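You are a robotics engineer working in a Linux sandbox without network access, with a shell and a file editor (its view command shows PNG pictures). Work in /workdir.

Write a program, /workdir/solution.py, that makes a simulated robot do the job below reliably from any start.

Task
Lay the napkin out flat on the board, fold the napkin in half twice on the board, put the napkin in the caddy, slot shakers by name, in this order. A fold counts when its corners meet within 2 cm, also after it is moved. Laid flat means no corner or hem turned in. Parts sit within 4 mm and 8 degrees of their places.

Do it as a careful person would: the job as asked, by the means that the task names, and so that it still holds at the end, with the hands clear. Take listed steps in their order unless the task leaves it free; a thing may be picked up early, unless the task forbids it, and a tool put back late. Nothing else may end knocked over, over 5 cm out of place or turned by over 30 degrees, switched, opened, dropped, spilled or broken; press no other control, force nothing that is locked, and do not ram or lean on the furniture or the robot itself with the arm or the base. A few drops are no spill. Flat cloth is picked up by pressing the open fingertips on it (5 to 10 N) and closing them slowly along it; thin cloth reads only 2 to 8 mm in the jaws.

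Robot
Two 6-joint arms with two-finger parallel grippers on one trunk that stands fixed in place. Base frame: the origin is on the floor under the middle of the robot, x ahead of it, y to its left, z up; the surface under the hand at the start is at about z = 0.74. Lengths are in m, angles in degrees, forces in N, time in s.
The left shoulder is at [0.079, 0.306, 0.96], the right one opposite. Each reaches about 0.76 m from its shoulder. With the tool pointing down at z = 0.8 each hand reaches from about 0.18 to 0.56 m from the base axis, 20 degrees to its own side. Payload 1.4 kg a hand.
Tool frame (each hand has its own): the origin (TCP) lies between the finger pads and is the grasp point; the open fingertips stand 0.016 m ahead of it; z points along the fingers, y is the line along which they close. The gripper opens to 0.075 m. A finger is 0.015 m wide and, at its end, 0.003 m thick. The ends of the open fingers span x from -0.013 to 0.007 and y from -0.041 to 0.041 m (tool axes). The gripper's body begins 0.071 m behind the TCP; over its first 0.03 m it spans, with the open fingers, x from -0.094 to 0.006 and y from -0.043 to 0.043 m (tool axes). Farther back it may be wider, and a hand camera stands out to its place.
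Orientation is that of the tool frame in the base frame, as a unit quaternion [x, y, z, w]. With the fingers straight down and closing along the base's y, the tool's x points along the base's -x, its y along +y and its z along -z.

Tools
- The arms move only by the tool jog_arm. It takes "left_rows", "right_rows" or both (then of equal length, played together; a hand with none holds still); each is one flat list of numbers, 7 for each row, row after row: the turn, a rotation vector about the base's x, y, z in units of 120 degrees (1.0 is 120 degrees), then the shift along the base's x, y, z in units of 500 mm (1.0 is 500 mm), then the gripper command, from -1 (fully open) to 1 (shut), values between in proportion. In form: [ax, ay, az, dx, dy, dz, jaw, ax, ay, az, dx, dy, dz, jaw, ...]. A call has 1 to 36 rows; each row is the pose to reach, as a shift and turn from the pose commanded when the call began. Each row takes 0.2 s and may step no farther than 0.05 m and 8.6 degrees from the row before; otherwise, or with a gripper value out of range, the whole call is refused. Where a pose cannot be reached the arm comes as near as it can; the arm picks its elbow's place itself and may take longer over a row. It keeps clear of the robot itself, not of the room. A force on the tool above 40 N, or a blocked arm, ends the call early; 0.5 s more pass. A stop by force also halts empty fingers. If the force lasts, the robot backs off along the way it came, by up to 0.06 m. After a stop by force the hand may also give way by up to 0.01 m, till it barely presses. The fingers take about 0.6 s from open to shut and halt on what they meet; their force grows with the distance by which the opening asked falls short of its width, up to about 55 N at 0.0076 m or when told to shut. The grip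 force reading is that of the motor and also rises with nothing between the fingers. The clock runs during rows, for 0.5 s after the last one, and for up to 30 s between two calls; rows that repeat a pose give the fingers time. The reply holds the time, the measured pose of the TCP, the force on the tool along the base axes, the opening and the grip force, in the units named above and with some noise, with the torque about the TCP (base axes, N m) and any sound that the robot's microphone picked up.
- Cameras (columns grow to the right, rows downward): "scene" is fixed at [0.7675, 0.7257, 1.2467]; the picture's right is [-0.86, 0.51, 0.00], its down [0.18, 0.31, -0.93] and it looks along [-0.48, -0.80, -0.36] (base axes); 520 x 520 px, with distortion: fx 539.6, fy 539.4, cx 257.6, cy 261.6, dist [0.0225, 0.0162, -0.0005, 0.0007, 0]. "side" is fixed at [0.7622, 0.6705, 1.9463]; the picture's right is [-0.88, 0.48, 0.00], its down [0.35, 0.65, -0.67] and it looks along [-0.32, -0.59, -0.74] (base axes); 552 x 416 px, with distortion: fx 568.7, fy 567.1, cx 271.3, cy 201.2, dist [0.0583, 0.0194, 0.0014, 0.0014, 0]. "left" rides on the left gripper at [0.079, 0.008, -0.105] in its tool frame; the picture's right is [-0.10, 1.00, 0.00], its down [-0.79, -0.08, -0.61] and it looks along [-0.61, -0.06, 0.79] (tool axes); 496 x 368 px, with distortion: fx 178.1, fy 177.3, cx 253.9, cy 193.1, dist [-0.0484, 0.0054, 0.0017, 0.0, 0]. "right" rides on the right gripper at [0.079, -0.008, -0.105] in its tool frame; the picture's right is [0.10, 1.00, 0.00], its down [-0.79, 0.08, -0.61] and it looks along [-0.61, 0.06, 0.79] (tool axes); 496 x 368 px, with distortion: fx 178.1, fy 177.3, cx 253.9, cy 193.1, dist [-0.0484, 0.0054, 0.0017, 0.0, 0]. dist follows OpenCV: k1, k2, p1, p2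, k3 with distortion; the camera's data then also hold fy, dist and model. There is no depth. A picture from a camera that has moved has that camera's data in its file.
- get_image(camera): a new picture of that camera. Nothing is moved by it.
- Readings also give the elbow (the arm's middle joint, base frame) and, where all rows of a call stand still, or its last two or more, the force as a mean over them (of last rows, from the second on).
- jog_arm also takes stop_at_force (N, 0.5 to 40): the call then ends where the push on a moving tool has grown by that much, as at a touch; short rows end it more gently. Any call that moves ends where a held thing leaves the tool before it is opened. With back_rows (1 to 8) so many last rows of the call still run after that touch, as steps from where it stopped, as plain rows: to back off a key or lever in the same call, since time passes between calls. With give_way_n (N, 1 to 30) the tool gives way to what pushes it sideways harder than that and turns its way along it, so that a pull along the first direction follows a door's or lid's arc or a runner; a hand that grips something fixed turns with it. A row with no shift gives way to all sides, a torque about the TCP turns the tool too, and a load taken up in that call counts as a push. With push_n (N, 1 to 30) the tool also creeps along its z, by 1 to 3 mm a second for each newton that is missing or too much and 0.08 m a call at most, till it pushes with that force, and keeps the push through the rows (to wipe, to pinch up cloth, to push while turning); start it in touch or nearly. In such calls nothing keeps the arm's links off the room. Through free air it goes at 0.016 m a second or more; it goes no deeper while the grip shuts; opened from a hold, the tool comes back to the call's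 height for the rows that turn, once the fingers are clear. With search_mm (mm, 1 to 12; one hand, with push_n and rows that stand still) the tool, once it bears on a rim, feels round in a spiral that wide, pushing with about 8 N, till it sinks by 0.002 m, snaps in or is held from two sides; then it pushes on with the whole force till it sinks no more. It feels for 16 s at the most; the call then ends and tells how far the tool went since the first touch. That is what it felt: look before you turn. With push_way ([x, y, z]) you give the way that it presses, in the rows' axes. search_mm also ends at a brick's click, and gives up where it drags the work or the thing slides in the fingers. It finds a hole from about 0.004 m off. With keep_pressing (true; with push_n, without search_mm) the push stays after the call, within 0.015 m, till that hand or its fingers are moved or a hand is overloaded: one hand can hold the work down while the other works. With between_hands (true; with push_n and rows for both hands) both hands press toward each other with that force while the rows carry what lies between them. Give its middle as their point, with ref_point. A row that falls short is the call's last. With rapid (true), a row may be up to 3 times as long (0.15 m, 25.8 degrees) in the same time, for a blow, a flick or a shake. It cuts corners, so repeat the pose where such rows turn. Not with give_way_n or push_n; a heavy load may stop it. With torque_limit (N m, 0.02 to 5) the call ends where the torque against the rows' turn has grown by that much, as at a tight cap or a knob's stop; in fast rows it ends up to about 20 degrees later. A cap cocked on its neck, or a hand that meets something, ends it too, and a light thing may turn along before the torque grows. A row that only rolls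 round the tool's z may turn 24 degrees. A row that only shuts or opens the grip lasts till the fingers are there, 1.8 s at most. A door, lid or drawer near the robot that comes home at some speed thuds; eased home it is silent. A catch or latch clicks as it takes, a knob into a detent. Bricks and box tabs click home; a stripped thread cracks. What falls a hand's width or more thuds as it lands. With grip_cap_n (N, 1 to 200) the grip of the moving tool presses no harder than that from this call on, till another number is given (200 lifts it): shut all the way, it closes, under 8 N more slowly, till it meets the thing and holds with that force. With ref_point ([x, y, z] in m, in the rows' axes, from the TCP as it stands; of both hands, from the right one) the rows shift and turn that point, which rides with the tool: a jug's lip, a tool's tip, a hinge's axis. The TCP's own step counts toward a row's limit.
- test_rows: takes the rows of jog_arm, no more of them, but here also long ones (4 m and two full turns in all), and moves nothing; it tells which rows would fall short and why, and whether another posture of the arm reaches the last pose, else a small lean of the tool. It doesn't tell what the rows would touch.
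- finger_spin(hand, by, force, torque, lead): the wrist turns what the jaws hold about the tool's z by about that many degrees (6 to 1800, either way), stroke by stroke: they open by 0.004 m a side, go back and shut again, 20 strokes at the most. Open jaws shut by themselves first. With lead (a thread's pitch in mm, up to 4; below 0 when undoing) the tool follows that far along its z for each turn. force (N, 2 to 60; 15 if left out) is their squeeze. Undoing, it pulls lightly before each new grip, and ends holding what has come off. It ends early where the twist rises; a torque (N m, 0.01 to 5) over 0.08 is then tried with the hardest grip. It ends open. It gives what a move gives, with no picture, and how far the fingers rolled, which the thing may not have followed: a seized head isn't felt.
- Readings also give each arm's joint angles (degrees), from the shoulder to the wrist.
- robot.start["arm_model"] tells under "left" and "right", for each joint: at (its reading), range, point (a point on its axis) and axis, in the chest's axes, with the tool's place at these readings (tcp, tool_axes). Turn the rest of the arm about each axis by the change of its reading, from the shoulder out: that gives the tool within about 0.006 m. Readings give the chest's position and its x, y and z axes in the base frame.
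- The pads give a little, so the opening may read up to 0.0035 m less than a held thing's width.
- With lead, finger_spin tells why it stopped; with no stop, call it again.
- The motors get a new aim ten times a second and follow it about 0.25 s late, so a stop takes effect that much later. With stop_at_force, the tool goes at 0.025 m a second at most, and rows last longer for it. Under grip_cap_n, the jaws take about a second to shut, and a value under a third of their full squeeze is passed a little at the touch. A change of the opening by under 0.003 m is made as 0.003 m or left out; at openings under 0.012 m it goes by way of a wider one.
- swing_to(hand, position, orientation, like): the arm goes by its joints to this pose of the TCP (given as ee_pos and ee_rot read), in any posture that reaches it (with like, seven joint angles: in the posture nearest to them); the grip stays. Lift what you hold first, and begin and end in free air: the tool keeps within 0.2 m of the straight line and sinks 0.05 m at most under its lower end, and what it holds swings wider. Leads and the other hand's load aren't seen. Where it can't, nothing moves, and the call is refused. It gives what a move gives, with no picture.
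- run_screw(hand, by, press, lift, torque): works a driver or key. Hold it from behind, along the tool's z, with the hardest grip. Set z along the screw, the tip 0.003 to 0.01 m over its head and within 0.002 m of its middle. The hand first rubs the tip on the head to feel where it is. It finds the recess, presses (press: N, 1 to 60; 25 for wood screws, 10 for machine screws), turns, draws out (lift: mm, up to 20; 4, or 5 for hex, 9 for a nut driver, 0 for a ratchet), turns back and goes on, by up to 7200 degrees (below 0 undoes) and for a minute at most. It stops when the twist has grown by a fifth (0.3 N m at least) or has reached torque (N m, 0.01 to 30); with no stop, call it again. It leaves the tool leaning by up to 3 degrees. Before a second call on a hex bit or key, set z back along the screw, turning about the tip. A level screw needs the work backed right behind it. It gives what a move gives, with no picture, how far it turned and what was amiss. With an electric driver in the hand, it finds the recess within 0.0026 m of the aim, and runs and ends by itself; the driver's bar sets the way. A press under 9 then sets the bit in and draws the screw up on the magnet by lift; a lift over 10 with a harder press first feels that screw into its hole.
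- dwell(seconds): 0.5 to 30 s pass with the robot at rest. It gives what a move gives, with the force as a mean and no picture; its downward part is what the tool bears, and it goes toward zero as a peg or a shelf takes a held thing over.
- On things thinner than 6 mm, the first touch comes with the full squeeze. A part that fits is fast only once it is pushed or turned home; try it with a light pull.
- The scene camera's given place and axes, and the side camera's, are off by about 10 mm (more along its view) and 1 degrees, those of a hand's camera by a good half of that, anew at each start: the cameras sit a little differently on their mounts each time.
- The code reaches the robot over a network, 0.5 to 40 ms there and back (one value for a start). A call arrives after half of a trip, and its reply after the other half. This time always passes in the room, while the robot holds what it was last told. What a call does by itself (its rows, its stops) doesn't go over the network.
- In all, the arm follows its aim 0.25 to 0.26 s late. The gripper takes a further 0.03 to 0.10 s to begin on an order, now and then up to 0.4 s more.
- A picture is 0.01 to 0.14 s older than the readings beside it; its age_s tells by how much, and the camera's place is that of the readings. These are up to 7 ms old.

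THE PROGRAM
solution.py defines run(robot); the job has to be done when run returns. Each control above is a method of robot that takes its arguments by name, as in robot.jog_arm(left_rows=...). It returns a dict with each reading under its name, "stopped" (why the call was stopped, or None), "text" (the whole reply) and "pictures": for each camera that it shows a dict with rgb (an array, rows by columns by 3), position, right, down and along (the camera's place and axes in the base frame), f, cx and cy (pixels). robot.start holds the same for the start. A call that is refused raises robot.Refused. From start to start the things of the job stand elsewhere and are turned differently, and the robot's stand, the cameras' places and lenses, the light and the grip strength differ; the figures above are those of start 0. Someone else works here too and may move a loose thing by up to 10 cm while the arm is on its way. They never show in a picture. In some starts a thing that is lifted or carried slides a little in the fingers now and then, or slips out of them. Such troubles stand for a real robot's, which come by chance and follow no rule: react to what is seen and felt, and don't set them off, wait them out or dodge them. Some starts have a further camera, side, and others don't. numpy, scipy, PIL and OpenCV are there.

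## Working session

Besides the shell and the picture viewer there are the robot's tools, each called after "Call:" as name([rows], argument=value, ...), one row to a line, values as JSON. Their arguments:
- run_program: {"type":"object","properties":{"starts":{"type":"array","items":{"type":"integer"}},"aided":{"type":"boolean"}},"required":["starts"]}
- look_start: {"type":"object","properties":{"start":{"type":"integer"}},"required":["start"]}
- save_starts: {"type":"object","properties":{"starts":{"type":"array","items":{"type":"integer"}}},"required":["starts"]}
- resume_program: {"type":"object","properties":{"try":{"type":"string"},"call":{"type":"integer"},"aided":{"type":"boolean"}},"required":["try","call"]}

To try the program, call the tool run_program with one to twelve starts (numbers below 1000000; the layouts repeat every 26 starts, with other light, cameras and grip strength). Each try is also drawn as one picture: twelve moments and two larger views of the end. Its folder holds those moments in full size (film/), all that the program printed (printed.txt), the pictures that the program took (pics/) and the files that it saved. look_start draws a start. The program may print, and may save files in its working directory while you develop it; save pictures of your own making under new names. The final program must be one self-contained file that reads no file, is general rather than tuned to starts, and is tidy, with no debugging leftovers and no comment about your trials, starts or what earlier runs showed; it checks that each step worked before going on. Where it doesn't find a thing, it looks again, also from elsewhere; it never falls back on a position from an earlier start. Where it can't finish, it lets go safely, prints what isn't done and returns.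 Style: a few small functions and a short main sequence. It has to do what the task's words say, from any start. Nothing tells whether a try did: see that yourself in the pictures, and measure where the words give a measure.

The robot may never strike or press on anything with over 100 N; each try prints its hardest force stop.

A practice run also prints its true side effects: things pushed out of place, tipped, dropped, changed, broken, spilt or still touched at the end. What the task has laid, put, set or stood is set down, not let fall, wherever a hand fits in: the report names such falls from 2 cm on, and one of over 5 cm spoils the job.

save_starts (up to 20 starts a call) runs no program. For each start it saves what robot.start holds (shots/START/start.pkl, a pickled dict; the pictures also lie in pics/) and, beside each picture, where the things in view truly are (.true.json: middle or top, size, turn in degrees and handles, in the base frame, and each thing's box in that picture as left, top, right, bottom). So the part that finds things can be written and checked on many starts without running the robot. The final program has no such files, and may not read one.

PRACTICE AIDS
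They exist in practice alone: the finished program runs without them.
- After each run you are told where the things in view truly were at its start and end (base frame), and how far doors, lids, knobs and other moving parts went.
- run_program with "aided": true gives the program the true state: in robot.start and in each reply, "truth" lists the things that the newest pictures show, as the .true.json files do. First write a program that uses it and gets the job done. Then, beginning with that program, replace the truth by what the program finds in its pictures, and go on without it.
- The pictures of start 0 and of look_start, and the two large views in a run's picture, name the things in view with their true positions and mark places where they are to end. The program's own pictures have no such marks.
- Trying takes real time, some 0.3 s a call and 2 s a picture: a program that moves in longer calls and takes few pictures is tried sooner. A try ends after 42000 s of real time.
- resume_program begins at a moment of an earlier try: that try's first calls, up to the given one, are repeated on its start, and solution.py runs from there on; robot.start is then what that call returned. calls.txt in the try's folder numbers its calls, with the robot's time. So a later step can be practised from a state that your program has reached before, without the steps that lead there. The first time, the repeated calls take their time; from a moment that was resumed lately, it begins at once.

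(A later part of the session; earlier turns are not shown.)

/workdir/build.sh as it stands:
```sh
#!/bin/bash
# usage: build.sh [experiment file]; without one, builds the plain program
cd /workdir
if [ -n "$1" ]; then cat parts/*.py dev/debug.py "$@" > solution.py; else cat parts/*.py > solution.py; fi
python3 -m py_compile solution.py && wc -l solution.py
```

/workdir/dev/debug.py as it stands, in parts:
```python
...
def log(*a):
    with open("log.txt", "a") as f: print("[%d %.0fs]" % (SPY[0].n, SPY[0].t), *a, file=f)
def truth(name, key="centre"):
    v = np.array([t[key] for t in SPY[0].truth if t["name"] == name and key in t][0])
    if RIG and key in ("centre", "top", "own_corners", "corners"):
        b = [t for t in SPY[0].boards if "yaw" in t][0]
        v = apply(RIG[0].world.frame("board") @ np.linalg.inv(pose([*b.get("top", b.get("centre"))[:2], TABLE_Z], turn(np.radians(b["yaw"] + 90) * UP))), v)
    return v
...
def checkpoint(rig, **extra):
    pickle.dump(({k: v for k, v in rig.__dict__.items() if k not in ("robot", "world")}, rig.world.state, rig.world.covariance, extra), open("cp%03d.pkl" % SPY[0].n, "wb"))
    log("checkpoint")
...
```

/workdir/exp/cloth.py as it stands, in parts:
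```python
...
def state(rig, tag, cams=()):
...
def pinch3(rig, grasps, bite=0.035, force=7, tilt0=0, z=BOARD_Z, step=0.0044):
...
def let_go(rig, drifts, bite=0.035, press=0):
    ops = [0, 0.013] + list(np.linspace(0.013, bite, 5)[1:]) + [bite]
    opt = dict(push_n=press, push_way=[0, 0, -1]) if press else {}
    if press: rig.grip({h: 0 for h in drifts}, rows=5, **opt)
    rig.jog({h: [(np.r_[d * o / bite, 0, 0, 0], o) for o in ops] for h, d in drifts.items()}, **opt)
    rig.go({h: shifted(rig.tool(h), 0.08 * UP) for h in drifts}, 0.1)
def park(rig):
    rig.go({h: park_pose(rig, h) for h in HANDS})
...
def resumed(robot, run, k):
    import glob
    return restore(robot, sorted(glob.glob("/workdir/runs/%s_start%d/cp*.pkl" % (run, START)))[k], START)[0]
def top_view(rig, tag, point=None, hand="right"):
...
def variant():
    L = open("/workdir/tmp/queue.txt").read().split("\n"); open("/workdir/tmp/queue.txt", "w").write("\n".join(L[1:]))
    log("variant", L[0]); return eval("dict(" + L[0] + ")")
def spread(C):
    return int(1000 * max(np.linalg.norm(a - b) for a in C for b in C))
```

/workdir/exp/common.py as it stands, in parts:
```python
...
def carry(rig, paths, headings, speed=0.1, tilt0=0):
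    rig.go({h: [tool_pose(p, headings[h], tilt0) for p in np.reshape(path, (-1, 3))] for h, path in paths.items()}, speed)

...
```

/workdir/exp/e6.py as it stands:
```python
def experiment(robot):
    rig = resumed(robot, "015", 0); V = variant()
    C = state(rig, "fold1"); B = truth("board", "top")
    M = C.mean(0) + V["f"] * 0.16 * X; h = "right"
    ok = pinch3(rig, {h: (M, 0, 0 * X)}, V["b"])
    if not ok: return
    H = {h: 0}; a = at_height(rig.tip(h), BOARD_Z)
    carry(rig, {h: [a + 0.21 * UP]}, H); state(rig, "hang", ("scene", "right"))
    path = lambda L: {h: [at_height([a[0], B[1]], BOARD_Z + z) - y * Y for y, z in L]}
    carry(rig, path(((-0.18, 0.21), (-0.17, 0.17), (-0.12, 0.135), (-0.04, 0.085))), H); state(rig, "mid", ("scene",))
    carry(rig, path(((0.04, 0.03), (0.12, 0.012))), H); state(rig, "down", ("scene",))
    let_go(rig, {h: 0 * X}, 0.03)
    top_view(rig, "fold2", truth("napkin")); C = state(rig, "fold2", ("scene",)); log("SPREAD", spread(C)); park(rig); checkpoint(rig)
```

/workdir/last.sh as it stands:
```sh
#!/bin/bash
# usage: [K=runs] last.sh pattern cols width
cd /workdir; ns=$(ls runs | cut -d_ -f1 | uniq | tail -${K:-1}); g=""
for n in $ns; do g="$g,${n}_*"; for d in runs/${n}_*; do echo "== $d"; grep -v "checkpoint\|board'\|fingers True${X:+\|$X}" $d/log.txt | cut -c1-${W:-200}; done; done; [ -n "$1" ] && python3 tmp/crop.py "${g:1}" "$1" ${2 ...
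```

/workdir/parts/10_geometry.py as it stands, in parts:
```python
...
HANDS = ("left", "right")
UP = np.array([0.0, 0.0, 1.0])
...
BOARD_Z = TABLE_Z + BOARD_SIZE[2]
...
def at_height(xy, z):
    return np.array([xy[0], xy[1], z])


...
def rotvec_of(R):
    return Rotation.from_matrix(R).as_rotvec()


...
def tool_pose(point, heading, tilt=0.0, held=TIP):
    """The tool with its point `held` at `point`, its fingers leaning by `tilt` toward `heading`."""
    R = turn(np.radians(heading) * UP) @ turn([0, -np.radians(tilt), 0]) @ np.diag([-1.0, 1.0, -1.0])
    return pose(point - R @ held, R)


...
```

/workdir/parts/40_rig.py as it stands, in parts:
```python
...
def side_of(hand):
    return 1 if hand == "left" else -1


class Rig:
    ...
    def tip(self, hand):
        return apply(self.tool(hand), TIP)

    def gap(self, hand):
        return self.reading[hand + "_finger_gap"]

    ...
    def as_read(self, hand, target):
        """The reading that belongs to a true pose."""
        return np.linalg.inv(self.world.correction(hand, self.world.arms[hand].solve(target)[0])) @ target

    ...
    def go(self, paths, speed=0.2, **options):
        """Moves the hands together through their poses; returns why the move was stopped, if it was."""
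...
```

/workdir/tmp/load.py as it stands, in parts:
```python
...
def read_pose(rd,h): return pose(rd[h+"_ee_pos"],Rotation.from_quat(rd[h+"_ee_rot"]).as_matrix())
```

View /workdir/tmp/m.png

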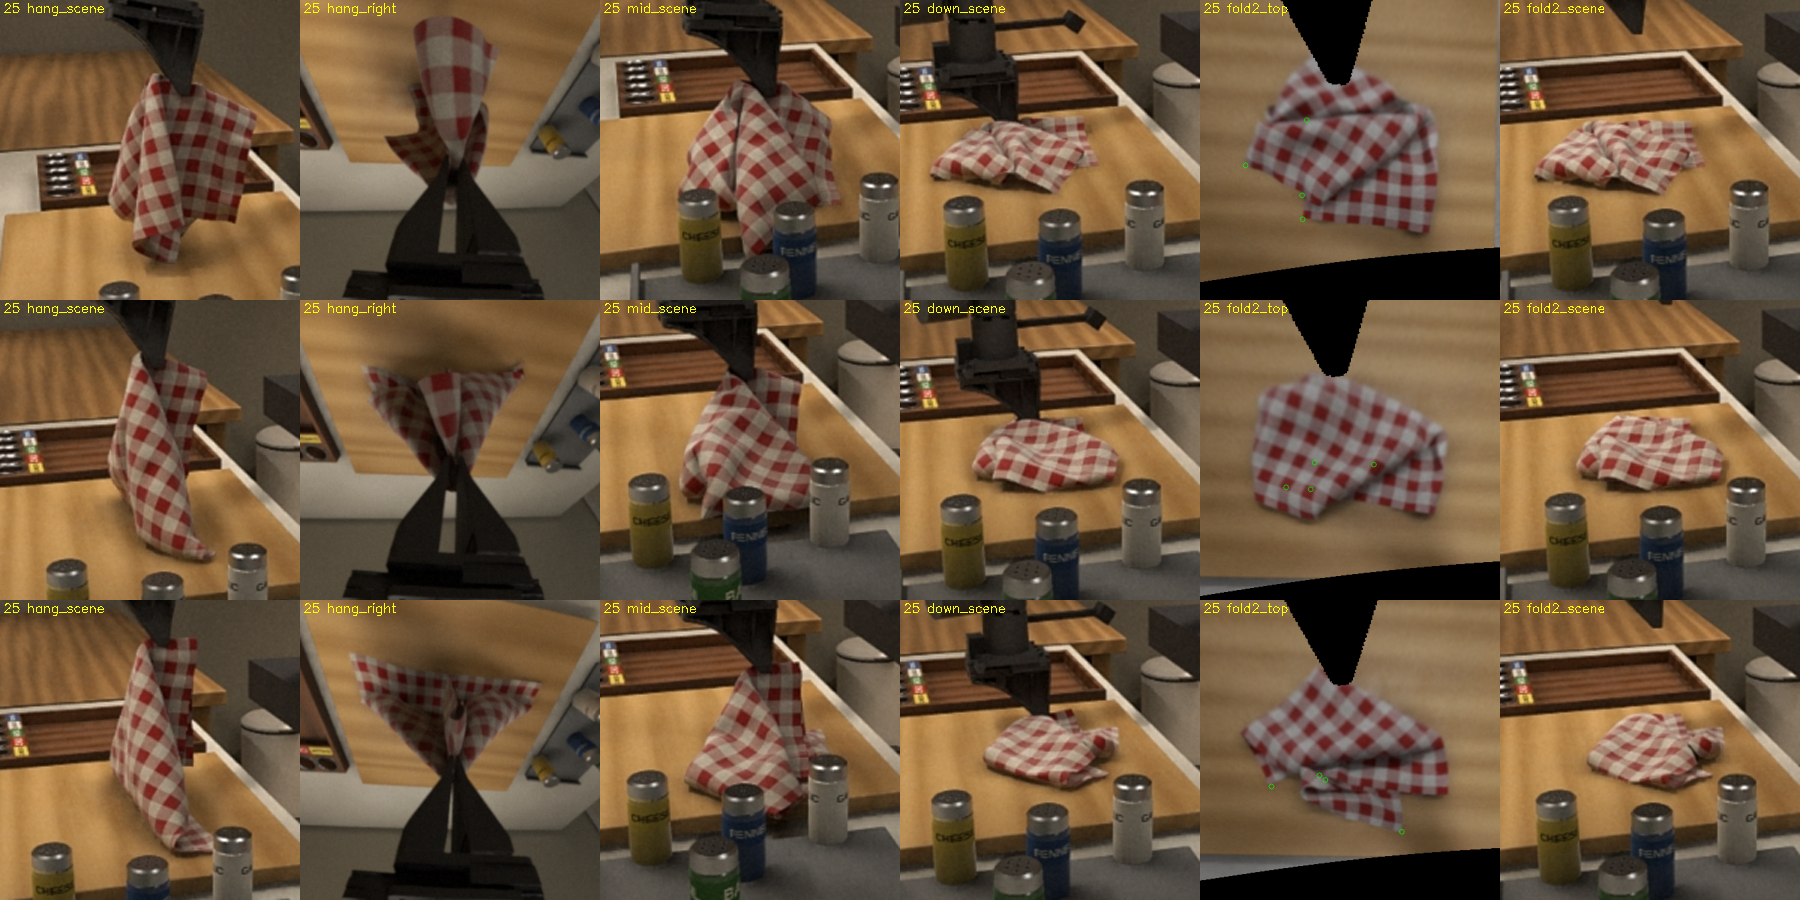

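```bash
cd /workdir; python3 - <<'E'
p='exp/e6.py'; s=open(p).read()
s=s.replace('V["b"])\n','V["b"], V.get("n", 7)); state(rig, "pinched", ("right",))\n').replace('state(rig, "hang", ("scene", "right"))','state(rig, "hang", ("scene", "right")); log(rig.gap(h))').replace('; state(rig, "down", ("scene",))','')
open(p,'w').write(s)
E
./build.sh exp/common.py exp/cloth.py exp/e6.py; printf 'f=.45,b=.075\nf=.45,b=.06,n=11\n' > tmp/queue.txt
```

```text
749 solution.py
```

Call:
resume_program(try="runs/015_start25", call=78, aided=true)

```text
start 25: the program ran to its end; ended at 179 s after 22 calls; force stops 0; side effects: none; picture: runs/019_start25/film.png
truly, at the start (base frame, m): napkin middle [0.479, -0.06, 0.775], its own corners [[0.634, -0.089, 0.776], [0.557, 0.084, 0.763], [0.371, -0.084, 0.763], [0.416, -0.204, 0.763]], 44% lying open; board top [0.462, -0.062, 0.762], turned -91.0 degrees; caddy top [0.403, -0.42, 0.746], turned -90.0 degrees; cheese shaker middle [0.543, 0.182, 0.788], turned -176.0 degrees; chili shaker middle [0.274, 0.321, 0.778], turned 86.0 degrees; basil shaker middle [0.51, 0.323, 0.788], turned -107.0 degrees; garlic shaker middle [0.382, 0.192, 0.788], turned 72.0 degrees; fennel shaker middle [0.469, 0.234, 0.788], turned 12.0 degrees; board middle [0.462, -0.062, 0.751], turned -91.0 degrees; shaker stand middle [0.467, 0.263, 0.753], turned -93.0 degrees; caddy middle [0.439, -0.42, 0.755], turned -90.0 degrees
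truly, at the end (base frame, m): napkin middle [0.445, -0.119, 0.77], its own corners [[0.375, -0.034, 0.763], [0.383, -0.028, 0.765], [0.35, -0.059, 0.763], [0.407, -0.085, 0.763]], 25% lying open; board top [0.462, -0.062, 0.762], turned -91.0 degrees; caddy top [0.403, -0.42, 0.746], turned -90.0 degrees; cheese shaker middle [0.543, 0.182, 0.788], turned -176.0 degrees; chili shaker middle [0.274, 0.321, 0.778], turned 86.0 degrees; basil shaker middle [0.51, 0.323, 0.788], turned -107.0 degrees; garlic shaker middle [0.382, 0.192, 0.788], turned 72.0 degrees; fennel shaker middle [0.469, 0.234, 0.788], turned 12.0 degrees; caddy middle [0.439, -0.42, 0.755], turned -90.0 degrees; shaker stand middle [0.467, 0.263, 0.753], turned -93.0 degrees
```

Call:
resume_program(try="runs/015_start25", call=78, aided=true)

```text
start 25: the program ran to its end; ended at 168 s after 22 calls; force stops 0; side effects: none; picture: runs/020_start25/film.png
truly, at the start (base frame, m): napkin middle [0.479, -0.06, 0.775], its own corners [[0.634, -0.089, 0.776], [0.557, 0.084, 0.763], [0.371, -0.084, 0.763], [0.416, -0.204, 0.763]], 44% lying open; board top [0.462, -0.062, 0.762], turned -91.0 degrees; caddy top [0.403, -0.42, 0.746], turned -90.0 degrees; cheese shaker middle [0.543, 0.182, 0.788], turned -176.0 degrees; chili shaker middle [0.274, 0.321, 0.778], turned 86.0 degrees; basil shaker middle [0.51, 0.323, 0.788], turned -107.0 degrees; garlic shaker middle [0.382, 0.192, 0.788], turned 72.0 degrees; fennel shaker middle [0.469, 0.234, 0.788], turned 12.0 degrees; board middle [0.462, -0.062, 0.751], turned -91.0 degrees; shaker stand middle [0.467, 0.263, 0.753], turned -93.0 degrees; caddy middle [0.439, -0.42, 0.755], turned -90.0 degrees
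truly, at the end (base frame, m): napkin middle [0.444, -0.083, 0.77], its own corners [[0.508, 0.018, 0.763], [0.476, 0.056, 0.767], [0.356, -0.044, 0.764], [0.393, -0.046, 0.762]], 32% lying open; board top [0.462, -0.062, 0.762], turned -91.0 degrees; caddy top [0.403, -0.42, 0.746], turned -90.0 degrees; cheese shaker middle [0.543, 0.182, 0.788], turned -176.0 degrees; chili shaker middle [0.274, 0.321, 0.778], turned 86.0 degrees; basil shaker middle [0.51, 0.323, 0.788], turned -107.0 degrees; garlic shaker middle [0.382, 0.192, 0.788], turned 72.0 degrees; fennel shaker middle [0.469, 0.234, 0.788], turned 12.0 degrees; caddy middle [0.439, -0.42, 0.755], turned -90.0 degrees; shaker stand middle [0.467, 0.263, 0.753], turned -93.0 degrees
```

```bash
cd /workdir; K=2 X=@fold1 ./last.sh 's*' 6 300
```

```text
== runs/019_start25
[0 0s] variant f=.45,b=.075
[9 156s] pinch right tilt 0 touch [1. 0. 6.] shut [1. 1. 6.] (0.0083, 43.2) then 0.0082 42.8
[10 156s] @pinched [[-99, -126, 1], [-96, 130, 1], [-105, 128, 2], [-100, -119, 2]] sides [256, 9, 247, 7] diag [254, 249] open 0.41 top 37
[13 159s] @hang [[-52, -13, 21], [-38, 17, 25], [-69, 11, 37], [-57, -35, 45]] sides [33, 34, 48, 33] diag [33, 59] open 0.1 top 220
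[13 159s] 0.0082
[15 164s] @mid [[-56, 137, 1], [-35, 166, 1], [-76, 149, 1], [-46, 89, 1]] sides [36, 44, 67, 49] diag [23, 78] open 0.19 top 121
[21 176s] @fold2 [[-87, 29, 1], [-79, 34, 3], [-112, 4, 1], [-55, -23, 1]] sides [10, 45, 63, 60] diag [35, 62] open 0.25 top 31
[21 176s] SPREAD 62
== runs/020_start25
[0 0s] variant f=.45,b=.06,n=11
[9 151s] pinch right tilt 0 touch [-0.  0.  6.] shut [1. 0. 6.] (0.0083, 34.5) then 0.0082 33.2
[10 151s] @pinched [[-96, -143, 1], [-94, 143, 2], [-113, 127, 1], [-97, -134, 2]] sides [286, 25, 261, 9] diag [271, 277] open 0.45 top 41
[13 153s] @hang [[6, -80, 1], [-32, 72, 4], [-84, -15, 31], [-50, -26, 27]] sides [157, 105, 36, 82] diag [115, 102] open 0.17 top 198
[13 153s] 0.008
[15 158s] @mid [[50, 114, 1], [-6, 205, 4], [-96, 146, 1], [-55, 115, 1]] sides [107, 108, 51, 105] diag [149, 103] open 0.22 top 105
[21 165s] @fold2 [[46, 80, 1], [14, 118, 5], [-106, 18, 2], [-69, 16, 0]] sides [50, 156, 37, 132] diag [164, 132] open 0.32 top 38
[21 165s] SPREAD 164
```

View /workdir/tmp/m.png

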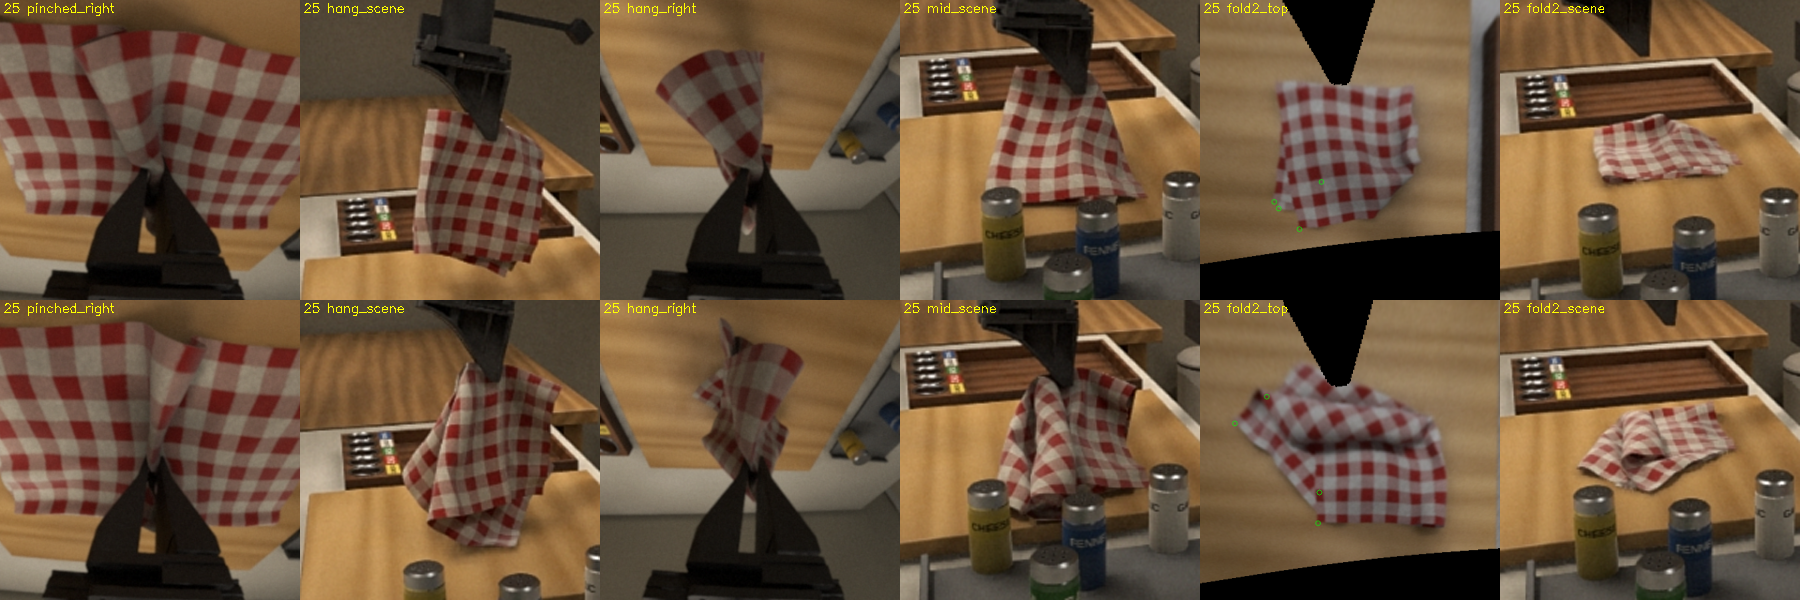

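```bash
cd /workdir; python3 - <<'E'
import cv2,glob,numpy as np
fs=[glob.glob(p)[0] for p in('runs/015*/s*pinched_left.png','runs/015*/s*pinched_right.png','runs/019*/s*pinched_right.png','runs/020*/s*pinched_right.png','runs/016*/s*hang_right.png','runs/017*/s*hang_right.png','runs/018*/s*hang_right.png','runs/019*/s*hang_right.png')]
ims=[cv2.resize((255*(cv2.imread(f)[130:240,200:310]/255.)**.6).astype(np.uint8),(440,440),interpolation=cv2.INTER_CUBIC) for f in fs]
cv2.imwrite('tmp/m.png',np.vstack([np.hstack(ims[:4]),np.hstack(ims[4:])]))
E
```

```text
(no output)
```

View /workdir/tmp/m.png

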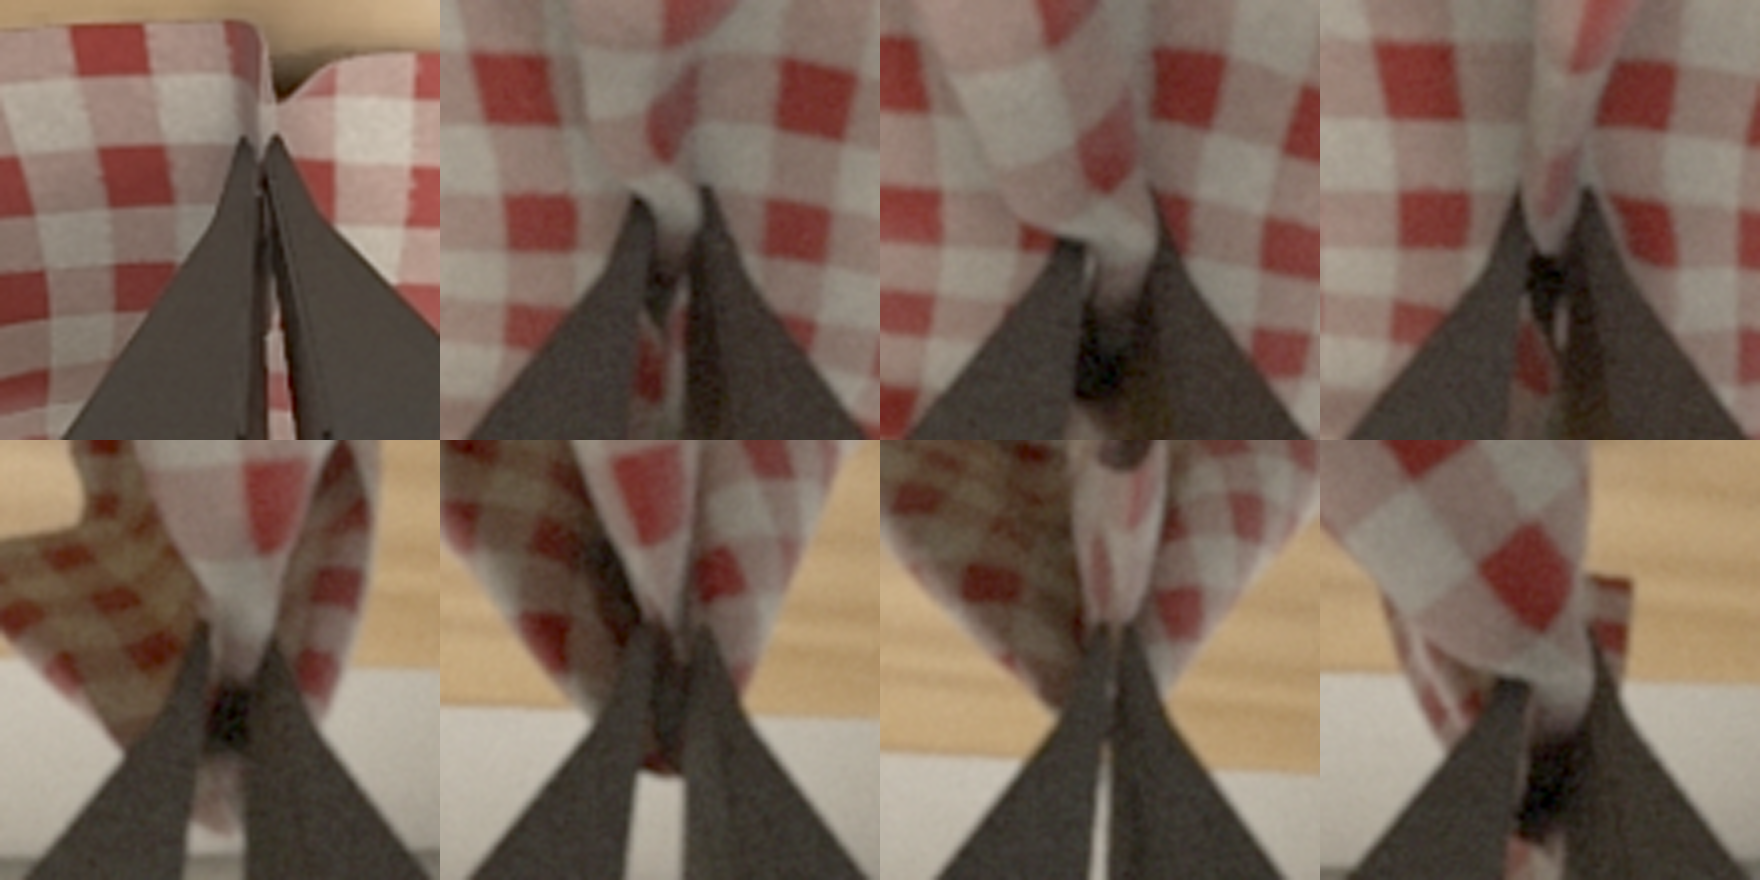

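```bash
cd /workdir; cat > exp/e6.py <<'E'
def experiment(robot):
    rig = resumed(robot, "015", 0); V = variant()
    C = state(rig, "fold1"); B = truth("board", "top")
    M = C.mean(0) + V["f"] * 0.16 * X; h = "right"
    ok = pinch3(rig, {h: (M, 0, 0 * X)}, V["b"], V.get("n", 7)); state(rig, "pinched", ("right",))
    if not ok: return
    H = {h: 0}; a = at_height(rig.tip(h), BOARD_Z)
    carry(rig, {h: [a + 0.2 * UP]}, H); state(rig, "hang", ("scene", "right")); log(rig.gap(h))
    path = lambda L: {h: [at_height([a[0], B[1]], BOARD_Z + z) - y * Y for y, z in L]}
    carry(rig, path(((-0.18, 0.195), (-0.06, 0.145), (0.02, 0.09))), H); state(rig, "mid", ("scene",))
    carry(rig, path(((0.10, 0.03), (0.15, 0.012))), H)
    let_go(rig, {h: 0 * X}, 0.03)
    top_view(rig, "fold2", truth("napkin")); C = state(rig, "fold2", ("scene",)); log("SPREAD", spread(C)); park(rig); checkpoint(rig)
    if V.get("probe"):
        def rows(P): return {h + "_rows": [float(v) for v in np.r_[np.degrees(rotvec_of(T[:3, :3] @ rig.read_pose(h)[:3, :3].T)) / 120, (T - rig.read_pose(h))[:3, 3] / 0.5, 0]] for h, T in P.items()}
        def probe(name, make):
            pre = make(0.30); rig.go(pre)
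            for d in np.arange(0.24, 0.0, -0.01):
                r = robot.r.test_rows(**rows({h: rig.as_read(h, T) for h, T in make(d).items()}))
                if "short" in r["text"] or "meet" in r["text"]: log(name, "fails at", round(d, 3), r["text"][:150].replace("\n", " ")); return
            log(name, "never fails", r["text"][:100])
        c = np.array([0.38, 0.0, 0.87])
        for tilt in (0, 20, 30, 40):
            probe("facing %d" % tilt, lambda d: {h: tool_pose(c + side_of(h) * d / 2 * Y, -side_of(h) * 90, tilt) for h in HANDS})
        probe("side", lambda d: {h: tool_pose(c + side_of(h) * d / 2 * Y, 0, 0) for h in HANDS})
        probe("radial20", lambda d: {h: tool_pose(c + side_of(h) * d / 2 * Y, -side_of(h) * 40, 20) for h in HANDS})
        probe("radial35", lambda d: {h: tool_pose(c + side_of(h) * d / 2 * Y, -side_of(h) * 45, 35) for h in HANDS})
E
./build.sh exp/common.py exp/cloth.py exp/e6.py; printf 'f=.3,b=.075,n=7\nf=.3,b=.075,n=4,probe=1\n' > tmp/queue.txt
```

```text
763 solution.py
```

Call:
resume_program(try="runs/015_start25", call=78, aided=true)

```text
start 25: the program ran to its end; ended at 177 s after 22 calls; force stops 0; side effects: napkin is still touched; picture: runs/021_start25/film.png
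truly, at the start (base frame, m): napkin middle [0.479, -0.06, 0.775], its own corners [[0.634, -0.089, 0.776], [0.557, 0.084, 0.763], [0.371, -0.084, 0.763], [0.416, -0.204, 0.763]], 44% lying open; board top [0.462, -0.062, 0.762], turned -91.0 degrees; caddy top [0.403, -0.42, 0.746], turned -90.0 degrees; cheese shaker middle [0.543, 0.182, 0.788], turned -176.0 degrees; chili shaker middle [0.274, 0.321, 0.778], turned 86.0 degrees; basil shaker middle [0.51, 0.323, 0.788], turned -107.0 degrees; garlic shaker middle [0.382, 0.192, 0.788], turned 72.0 degrees; fennel shaker middle [0.469, 0.234, 0.788], turned 12.0 degrees; board middle [0.462, -0.062, 0.751], turned -91.0 degrees; shaker stand middle [0.467, 0.263, 0.753], turned -93.0 degrees; caddy middle [0.439, -0.42, 0.755], turned -90.0 degrees
truly, at the end (base frame, m): napkin middle [0.27, -0.422, 0.845], its own corners [[0.313, -0.382, 0.749], [0.303, -0.349, 0.748], [0.188, -0.447, 0.792], [0.221, -0.452, 0.86]], 13% lying open; board top [0.462, -0.062, 0.762], turned -91.0 degrees; caddy top [0.403, -0.42, 0.746], turned -90.0 degrees; cheese shaker middle [0.543, 0.182, 0.788], turned -176.0 degrees; chili shaker middle [0.274, 0.321, 0.778], turned 86.0 degrees; basil shaker middle [0.51, 0.323, 0.788], turned -107.0 degrees; garlic shaker middle [0.382, 0.192, 0.788], turned 72.0 degrees; fennel shaker middle [0.469, 0.234, 0.788], turned 12.0 degrees; caddy middle [0.439, -0.42, 0.755], turned -90.0 degrees; shaker stand middle [0.467, 0.263, 0.753], turned -93.0 degrees
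```

Call:
resume_program(try="runs/015_start25", call=78, aided=true)

```text
start 25: the program ran to its end; ended at 189 s after 133 calls; force stops 0; side effects: none; picture: runs/022_start25/film.png
truly, at the start (base frame, m): napkin middle [0.479, -0.06, 0.775], its own corners [[0.634, -0.089, 0.776], [0.557, 0.084, 0.763], [0.371, -0.084, 0.763], [0.416, -0.204, 0.763]], 44% lying open; board top [0.462, -0.062, 0.762], turned -91.0 degrees; caddy top [0.403, -0.42, 0.746], turned -90.0 degrees; cheese shaker middle [0.543, 0.182, 0.788], turned -176.0 degrees; chili shaker middle [0.274, 0.321, 0.778], turned 86.0 degrees; basil shaker middle [0.51, 0.323, 0.788], turned -107.0 degrees; garlic shaker middle [0.382, 0.192, 0.788], turned 72.0 degrees; fennel shaker middle [0.469, 0.234, 0.788], turned 12.0 degrees; board middle [0.462, -0.062, 0.751], turned -91.0 degrees; shaker stand middle [0.467, 0.263, 0.753], turned -93.0 degrees; caddy middle [0.439, -0.42, 0.755], turned -90.0 degrees
truly, at the end (base frame, m): napkin middle [0.428, -0.157, 0.768], its own corners [[0.337, -0.098, 0.763], [0.355, -0.081, 0.763], [0.347, -0.085, 0.763], [0.339, -0.112, 0.763]], 27% lying open; board top [0.462, -0.062, 0.762], turned -91.0 degrees; caddy top [0.403, -0.42, 0.746], turned -90.0 degrees; cheese shaker middle [0.543, 0.182, 0.788], turned -176.0 degrees; chili shaker middle [0.274, 0.321, 0.778], turned 86.0 degrees; basil shaker middle [0.51, 0.323, 0.788], turned -107.0 degrees; garlic shaker middle [0.382, 0.192, 0.788], turned 72.0 degrees; fennel shaker middle [0.469, 0.234, 0.788], turned 12.0 degrees; board middle [0.462, -0.062, 0.751], turned -91.0 degrees; shaker stand middle [0.467, 0.263, 0.753], turned -93.0 degrees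; caddy middle [0.439, -0.42, 0.755], turned -90.0 degrees
```

```bash
cd /workdir; K=2 X=@fold1 ./last.sh 's*' 6 300
```

```text
== runs/021_start25
[0 0s] variant f=.3,b=.075,n=7
[9 155s] pinch right tilt 0 touch [1. 1. 7.] shut [3. 4. 6.] (0.0022, 51.6) then 0.0022 50.9
[10 155s] @pinched [[-105, -123, 1], [-106, 124, 1], [-120, 114, 1], [-107, -111, 1]] sides [247, 17, 225, 12] diag [237, 235] open 0.4 top 46
[13 158s] @hang [[-94, -10, 40], [-82, 11, 44], [-127, 4, 73], [-103, -15, 67]] sides [25, 54, 31, 29] diag [49, 41] open 0.09 top 211
[13 158s] 0.0022
[15 163s] @mid [[-96, 32, 9], [-74, 54, 1], [-119, 25, 1], [-105, -13, 1]] sides [32, 54, 40, 47] diag [25, 74] open 0.15 top 131
[21 174s] @fold2 [[-118, -73, 1], [-114, -62, 1], [-139, -82, 1], [-76, -156, 53]] sides [12, 32, 110, 106] diag [23, 113] open 0.18 top 175
[21 174s] SPREAD 113
== runs/022_start25
[0 0s] variant f=.3,b=.075,n=4,probe=1
[6 153s] pinch right tilt 0 touch [ 0. -1.  6.] shut [0. 1. 6.] (0.003, 13.4) then 0.003 13.7
[7 153s] @pinched [[-133, -100, 1], [-106, 127, 1], [-115, 124, 1], [-131, -92, 3]] sides [229, 9, 217, 8] diag [225, 220] open 0.41 top 35
[10 155s] @hang [[-119, -12, 63], [-91, 6, 50], [-95, 9, 51], [-112, -34, 73]] sides [36, 5, 51, 25] diag [34, 51] open 0.1 top 207
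[10 155s] 0.003
[12 160s] @mid [[-119, 13, 1], [-98, 45, 1], [-107, 52, 1], [-115, -11, 1]] sides [38, 11, 64, 24] diag [41, 59] open 0.18 top 121
[18 172s] @fold2 [[-125, -35, 1], [-107, -18, 1], [-115, -22, 1], [-123, -49, 1]] sides [25, 9, 28, 14] diag [16, 35] open 0.27 top 29
[18 172s] SPREAD 34
[20 177s] facing 0 fails at 0.24 left hand would fall short: row 1 (row 1: the arm would meet the other arm; short by 0.004 m and 0.0 degrees; another posture of the arm reaches the l
[21 179s] facing 20 fails at 0.1 left hand would fall short: row 1 (row 1: the arm would meet the other arm; short by 0.007 m and 0.0 degrees; another posture of the arm reaches the l
[22 180s] facing 30 fails at 0.03 left hand would fall short: row 1 (row 1: the arm would meet the other arm; short by 0.011 m and 0.0 degrees; another posture of the arm reaches the l
[23 181s] facing 40 never fails every row is in reach
[24 185s] side fails at 0.14 left hand would fall short: row 1 (row 1: the arm would meet the other arm; short by 0.009 m and 0.0 degrees; another posture of the arm reaches the l
[25 187s] radial20 fails at 0.12 left hand would fall short: row 1 (row 1: the arm would meet the other arm; short by 0.005 m and 0.0 degrees; another posture of the arm reaches the l
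[26 189s] radial35 fails at 0.04 left hand would fall short: row 1 (row 1: the arm would meet the other arm; short by 0.009 m and 0.0 degrees; another posture of the arm reaches the l
```

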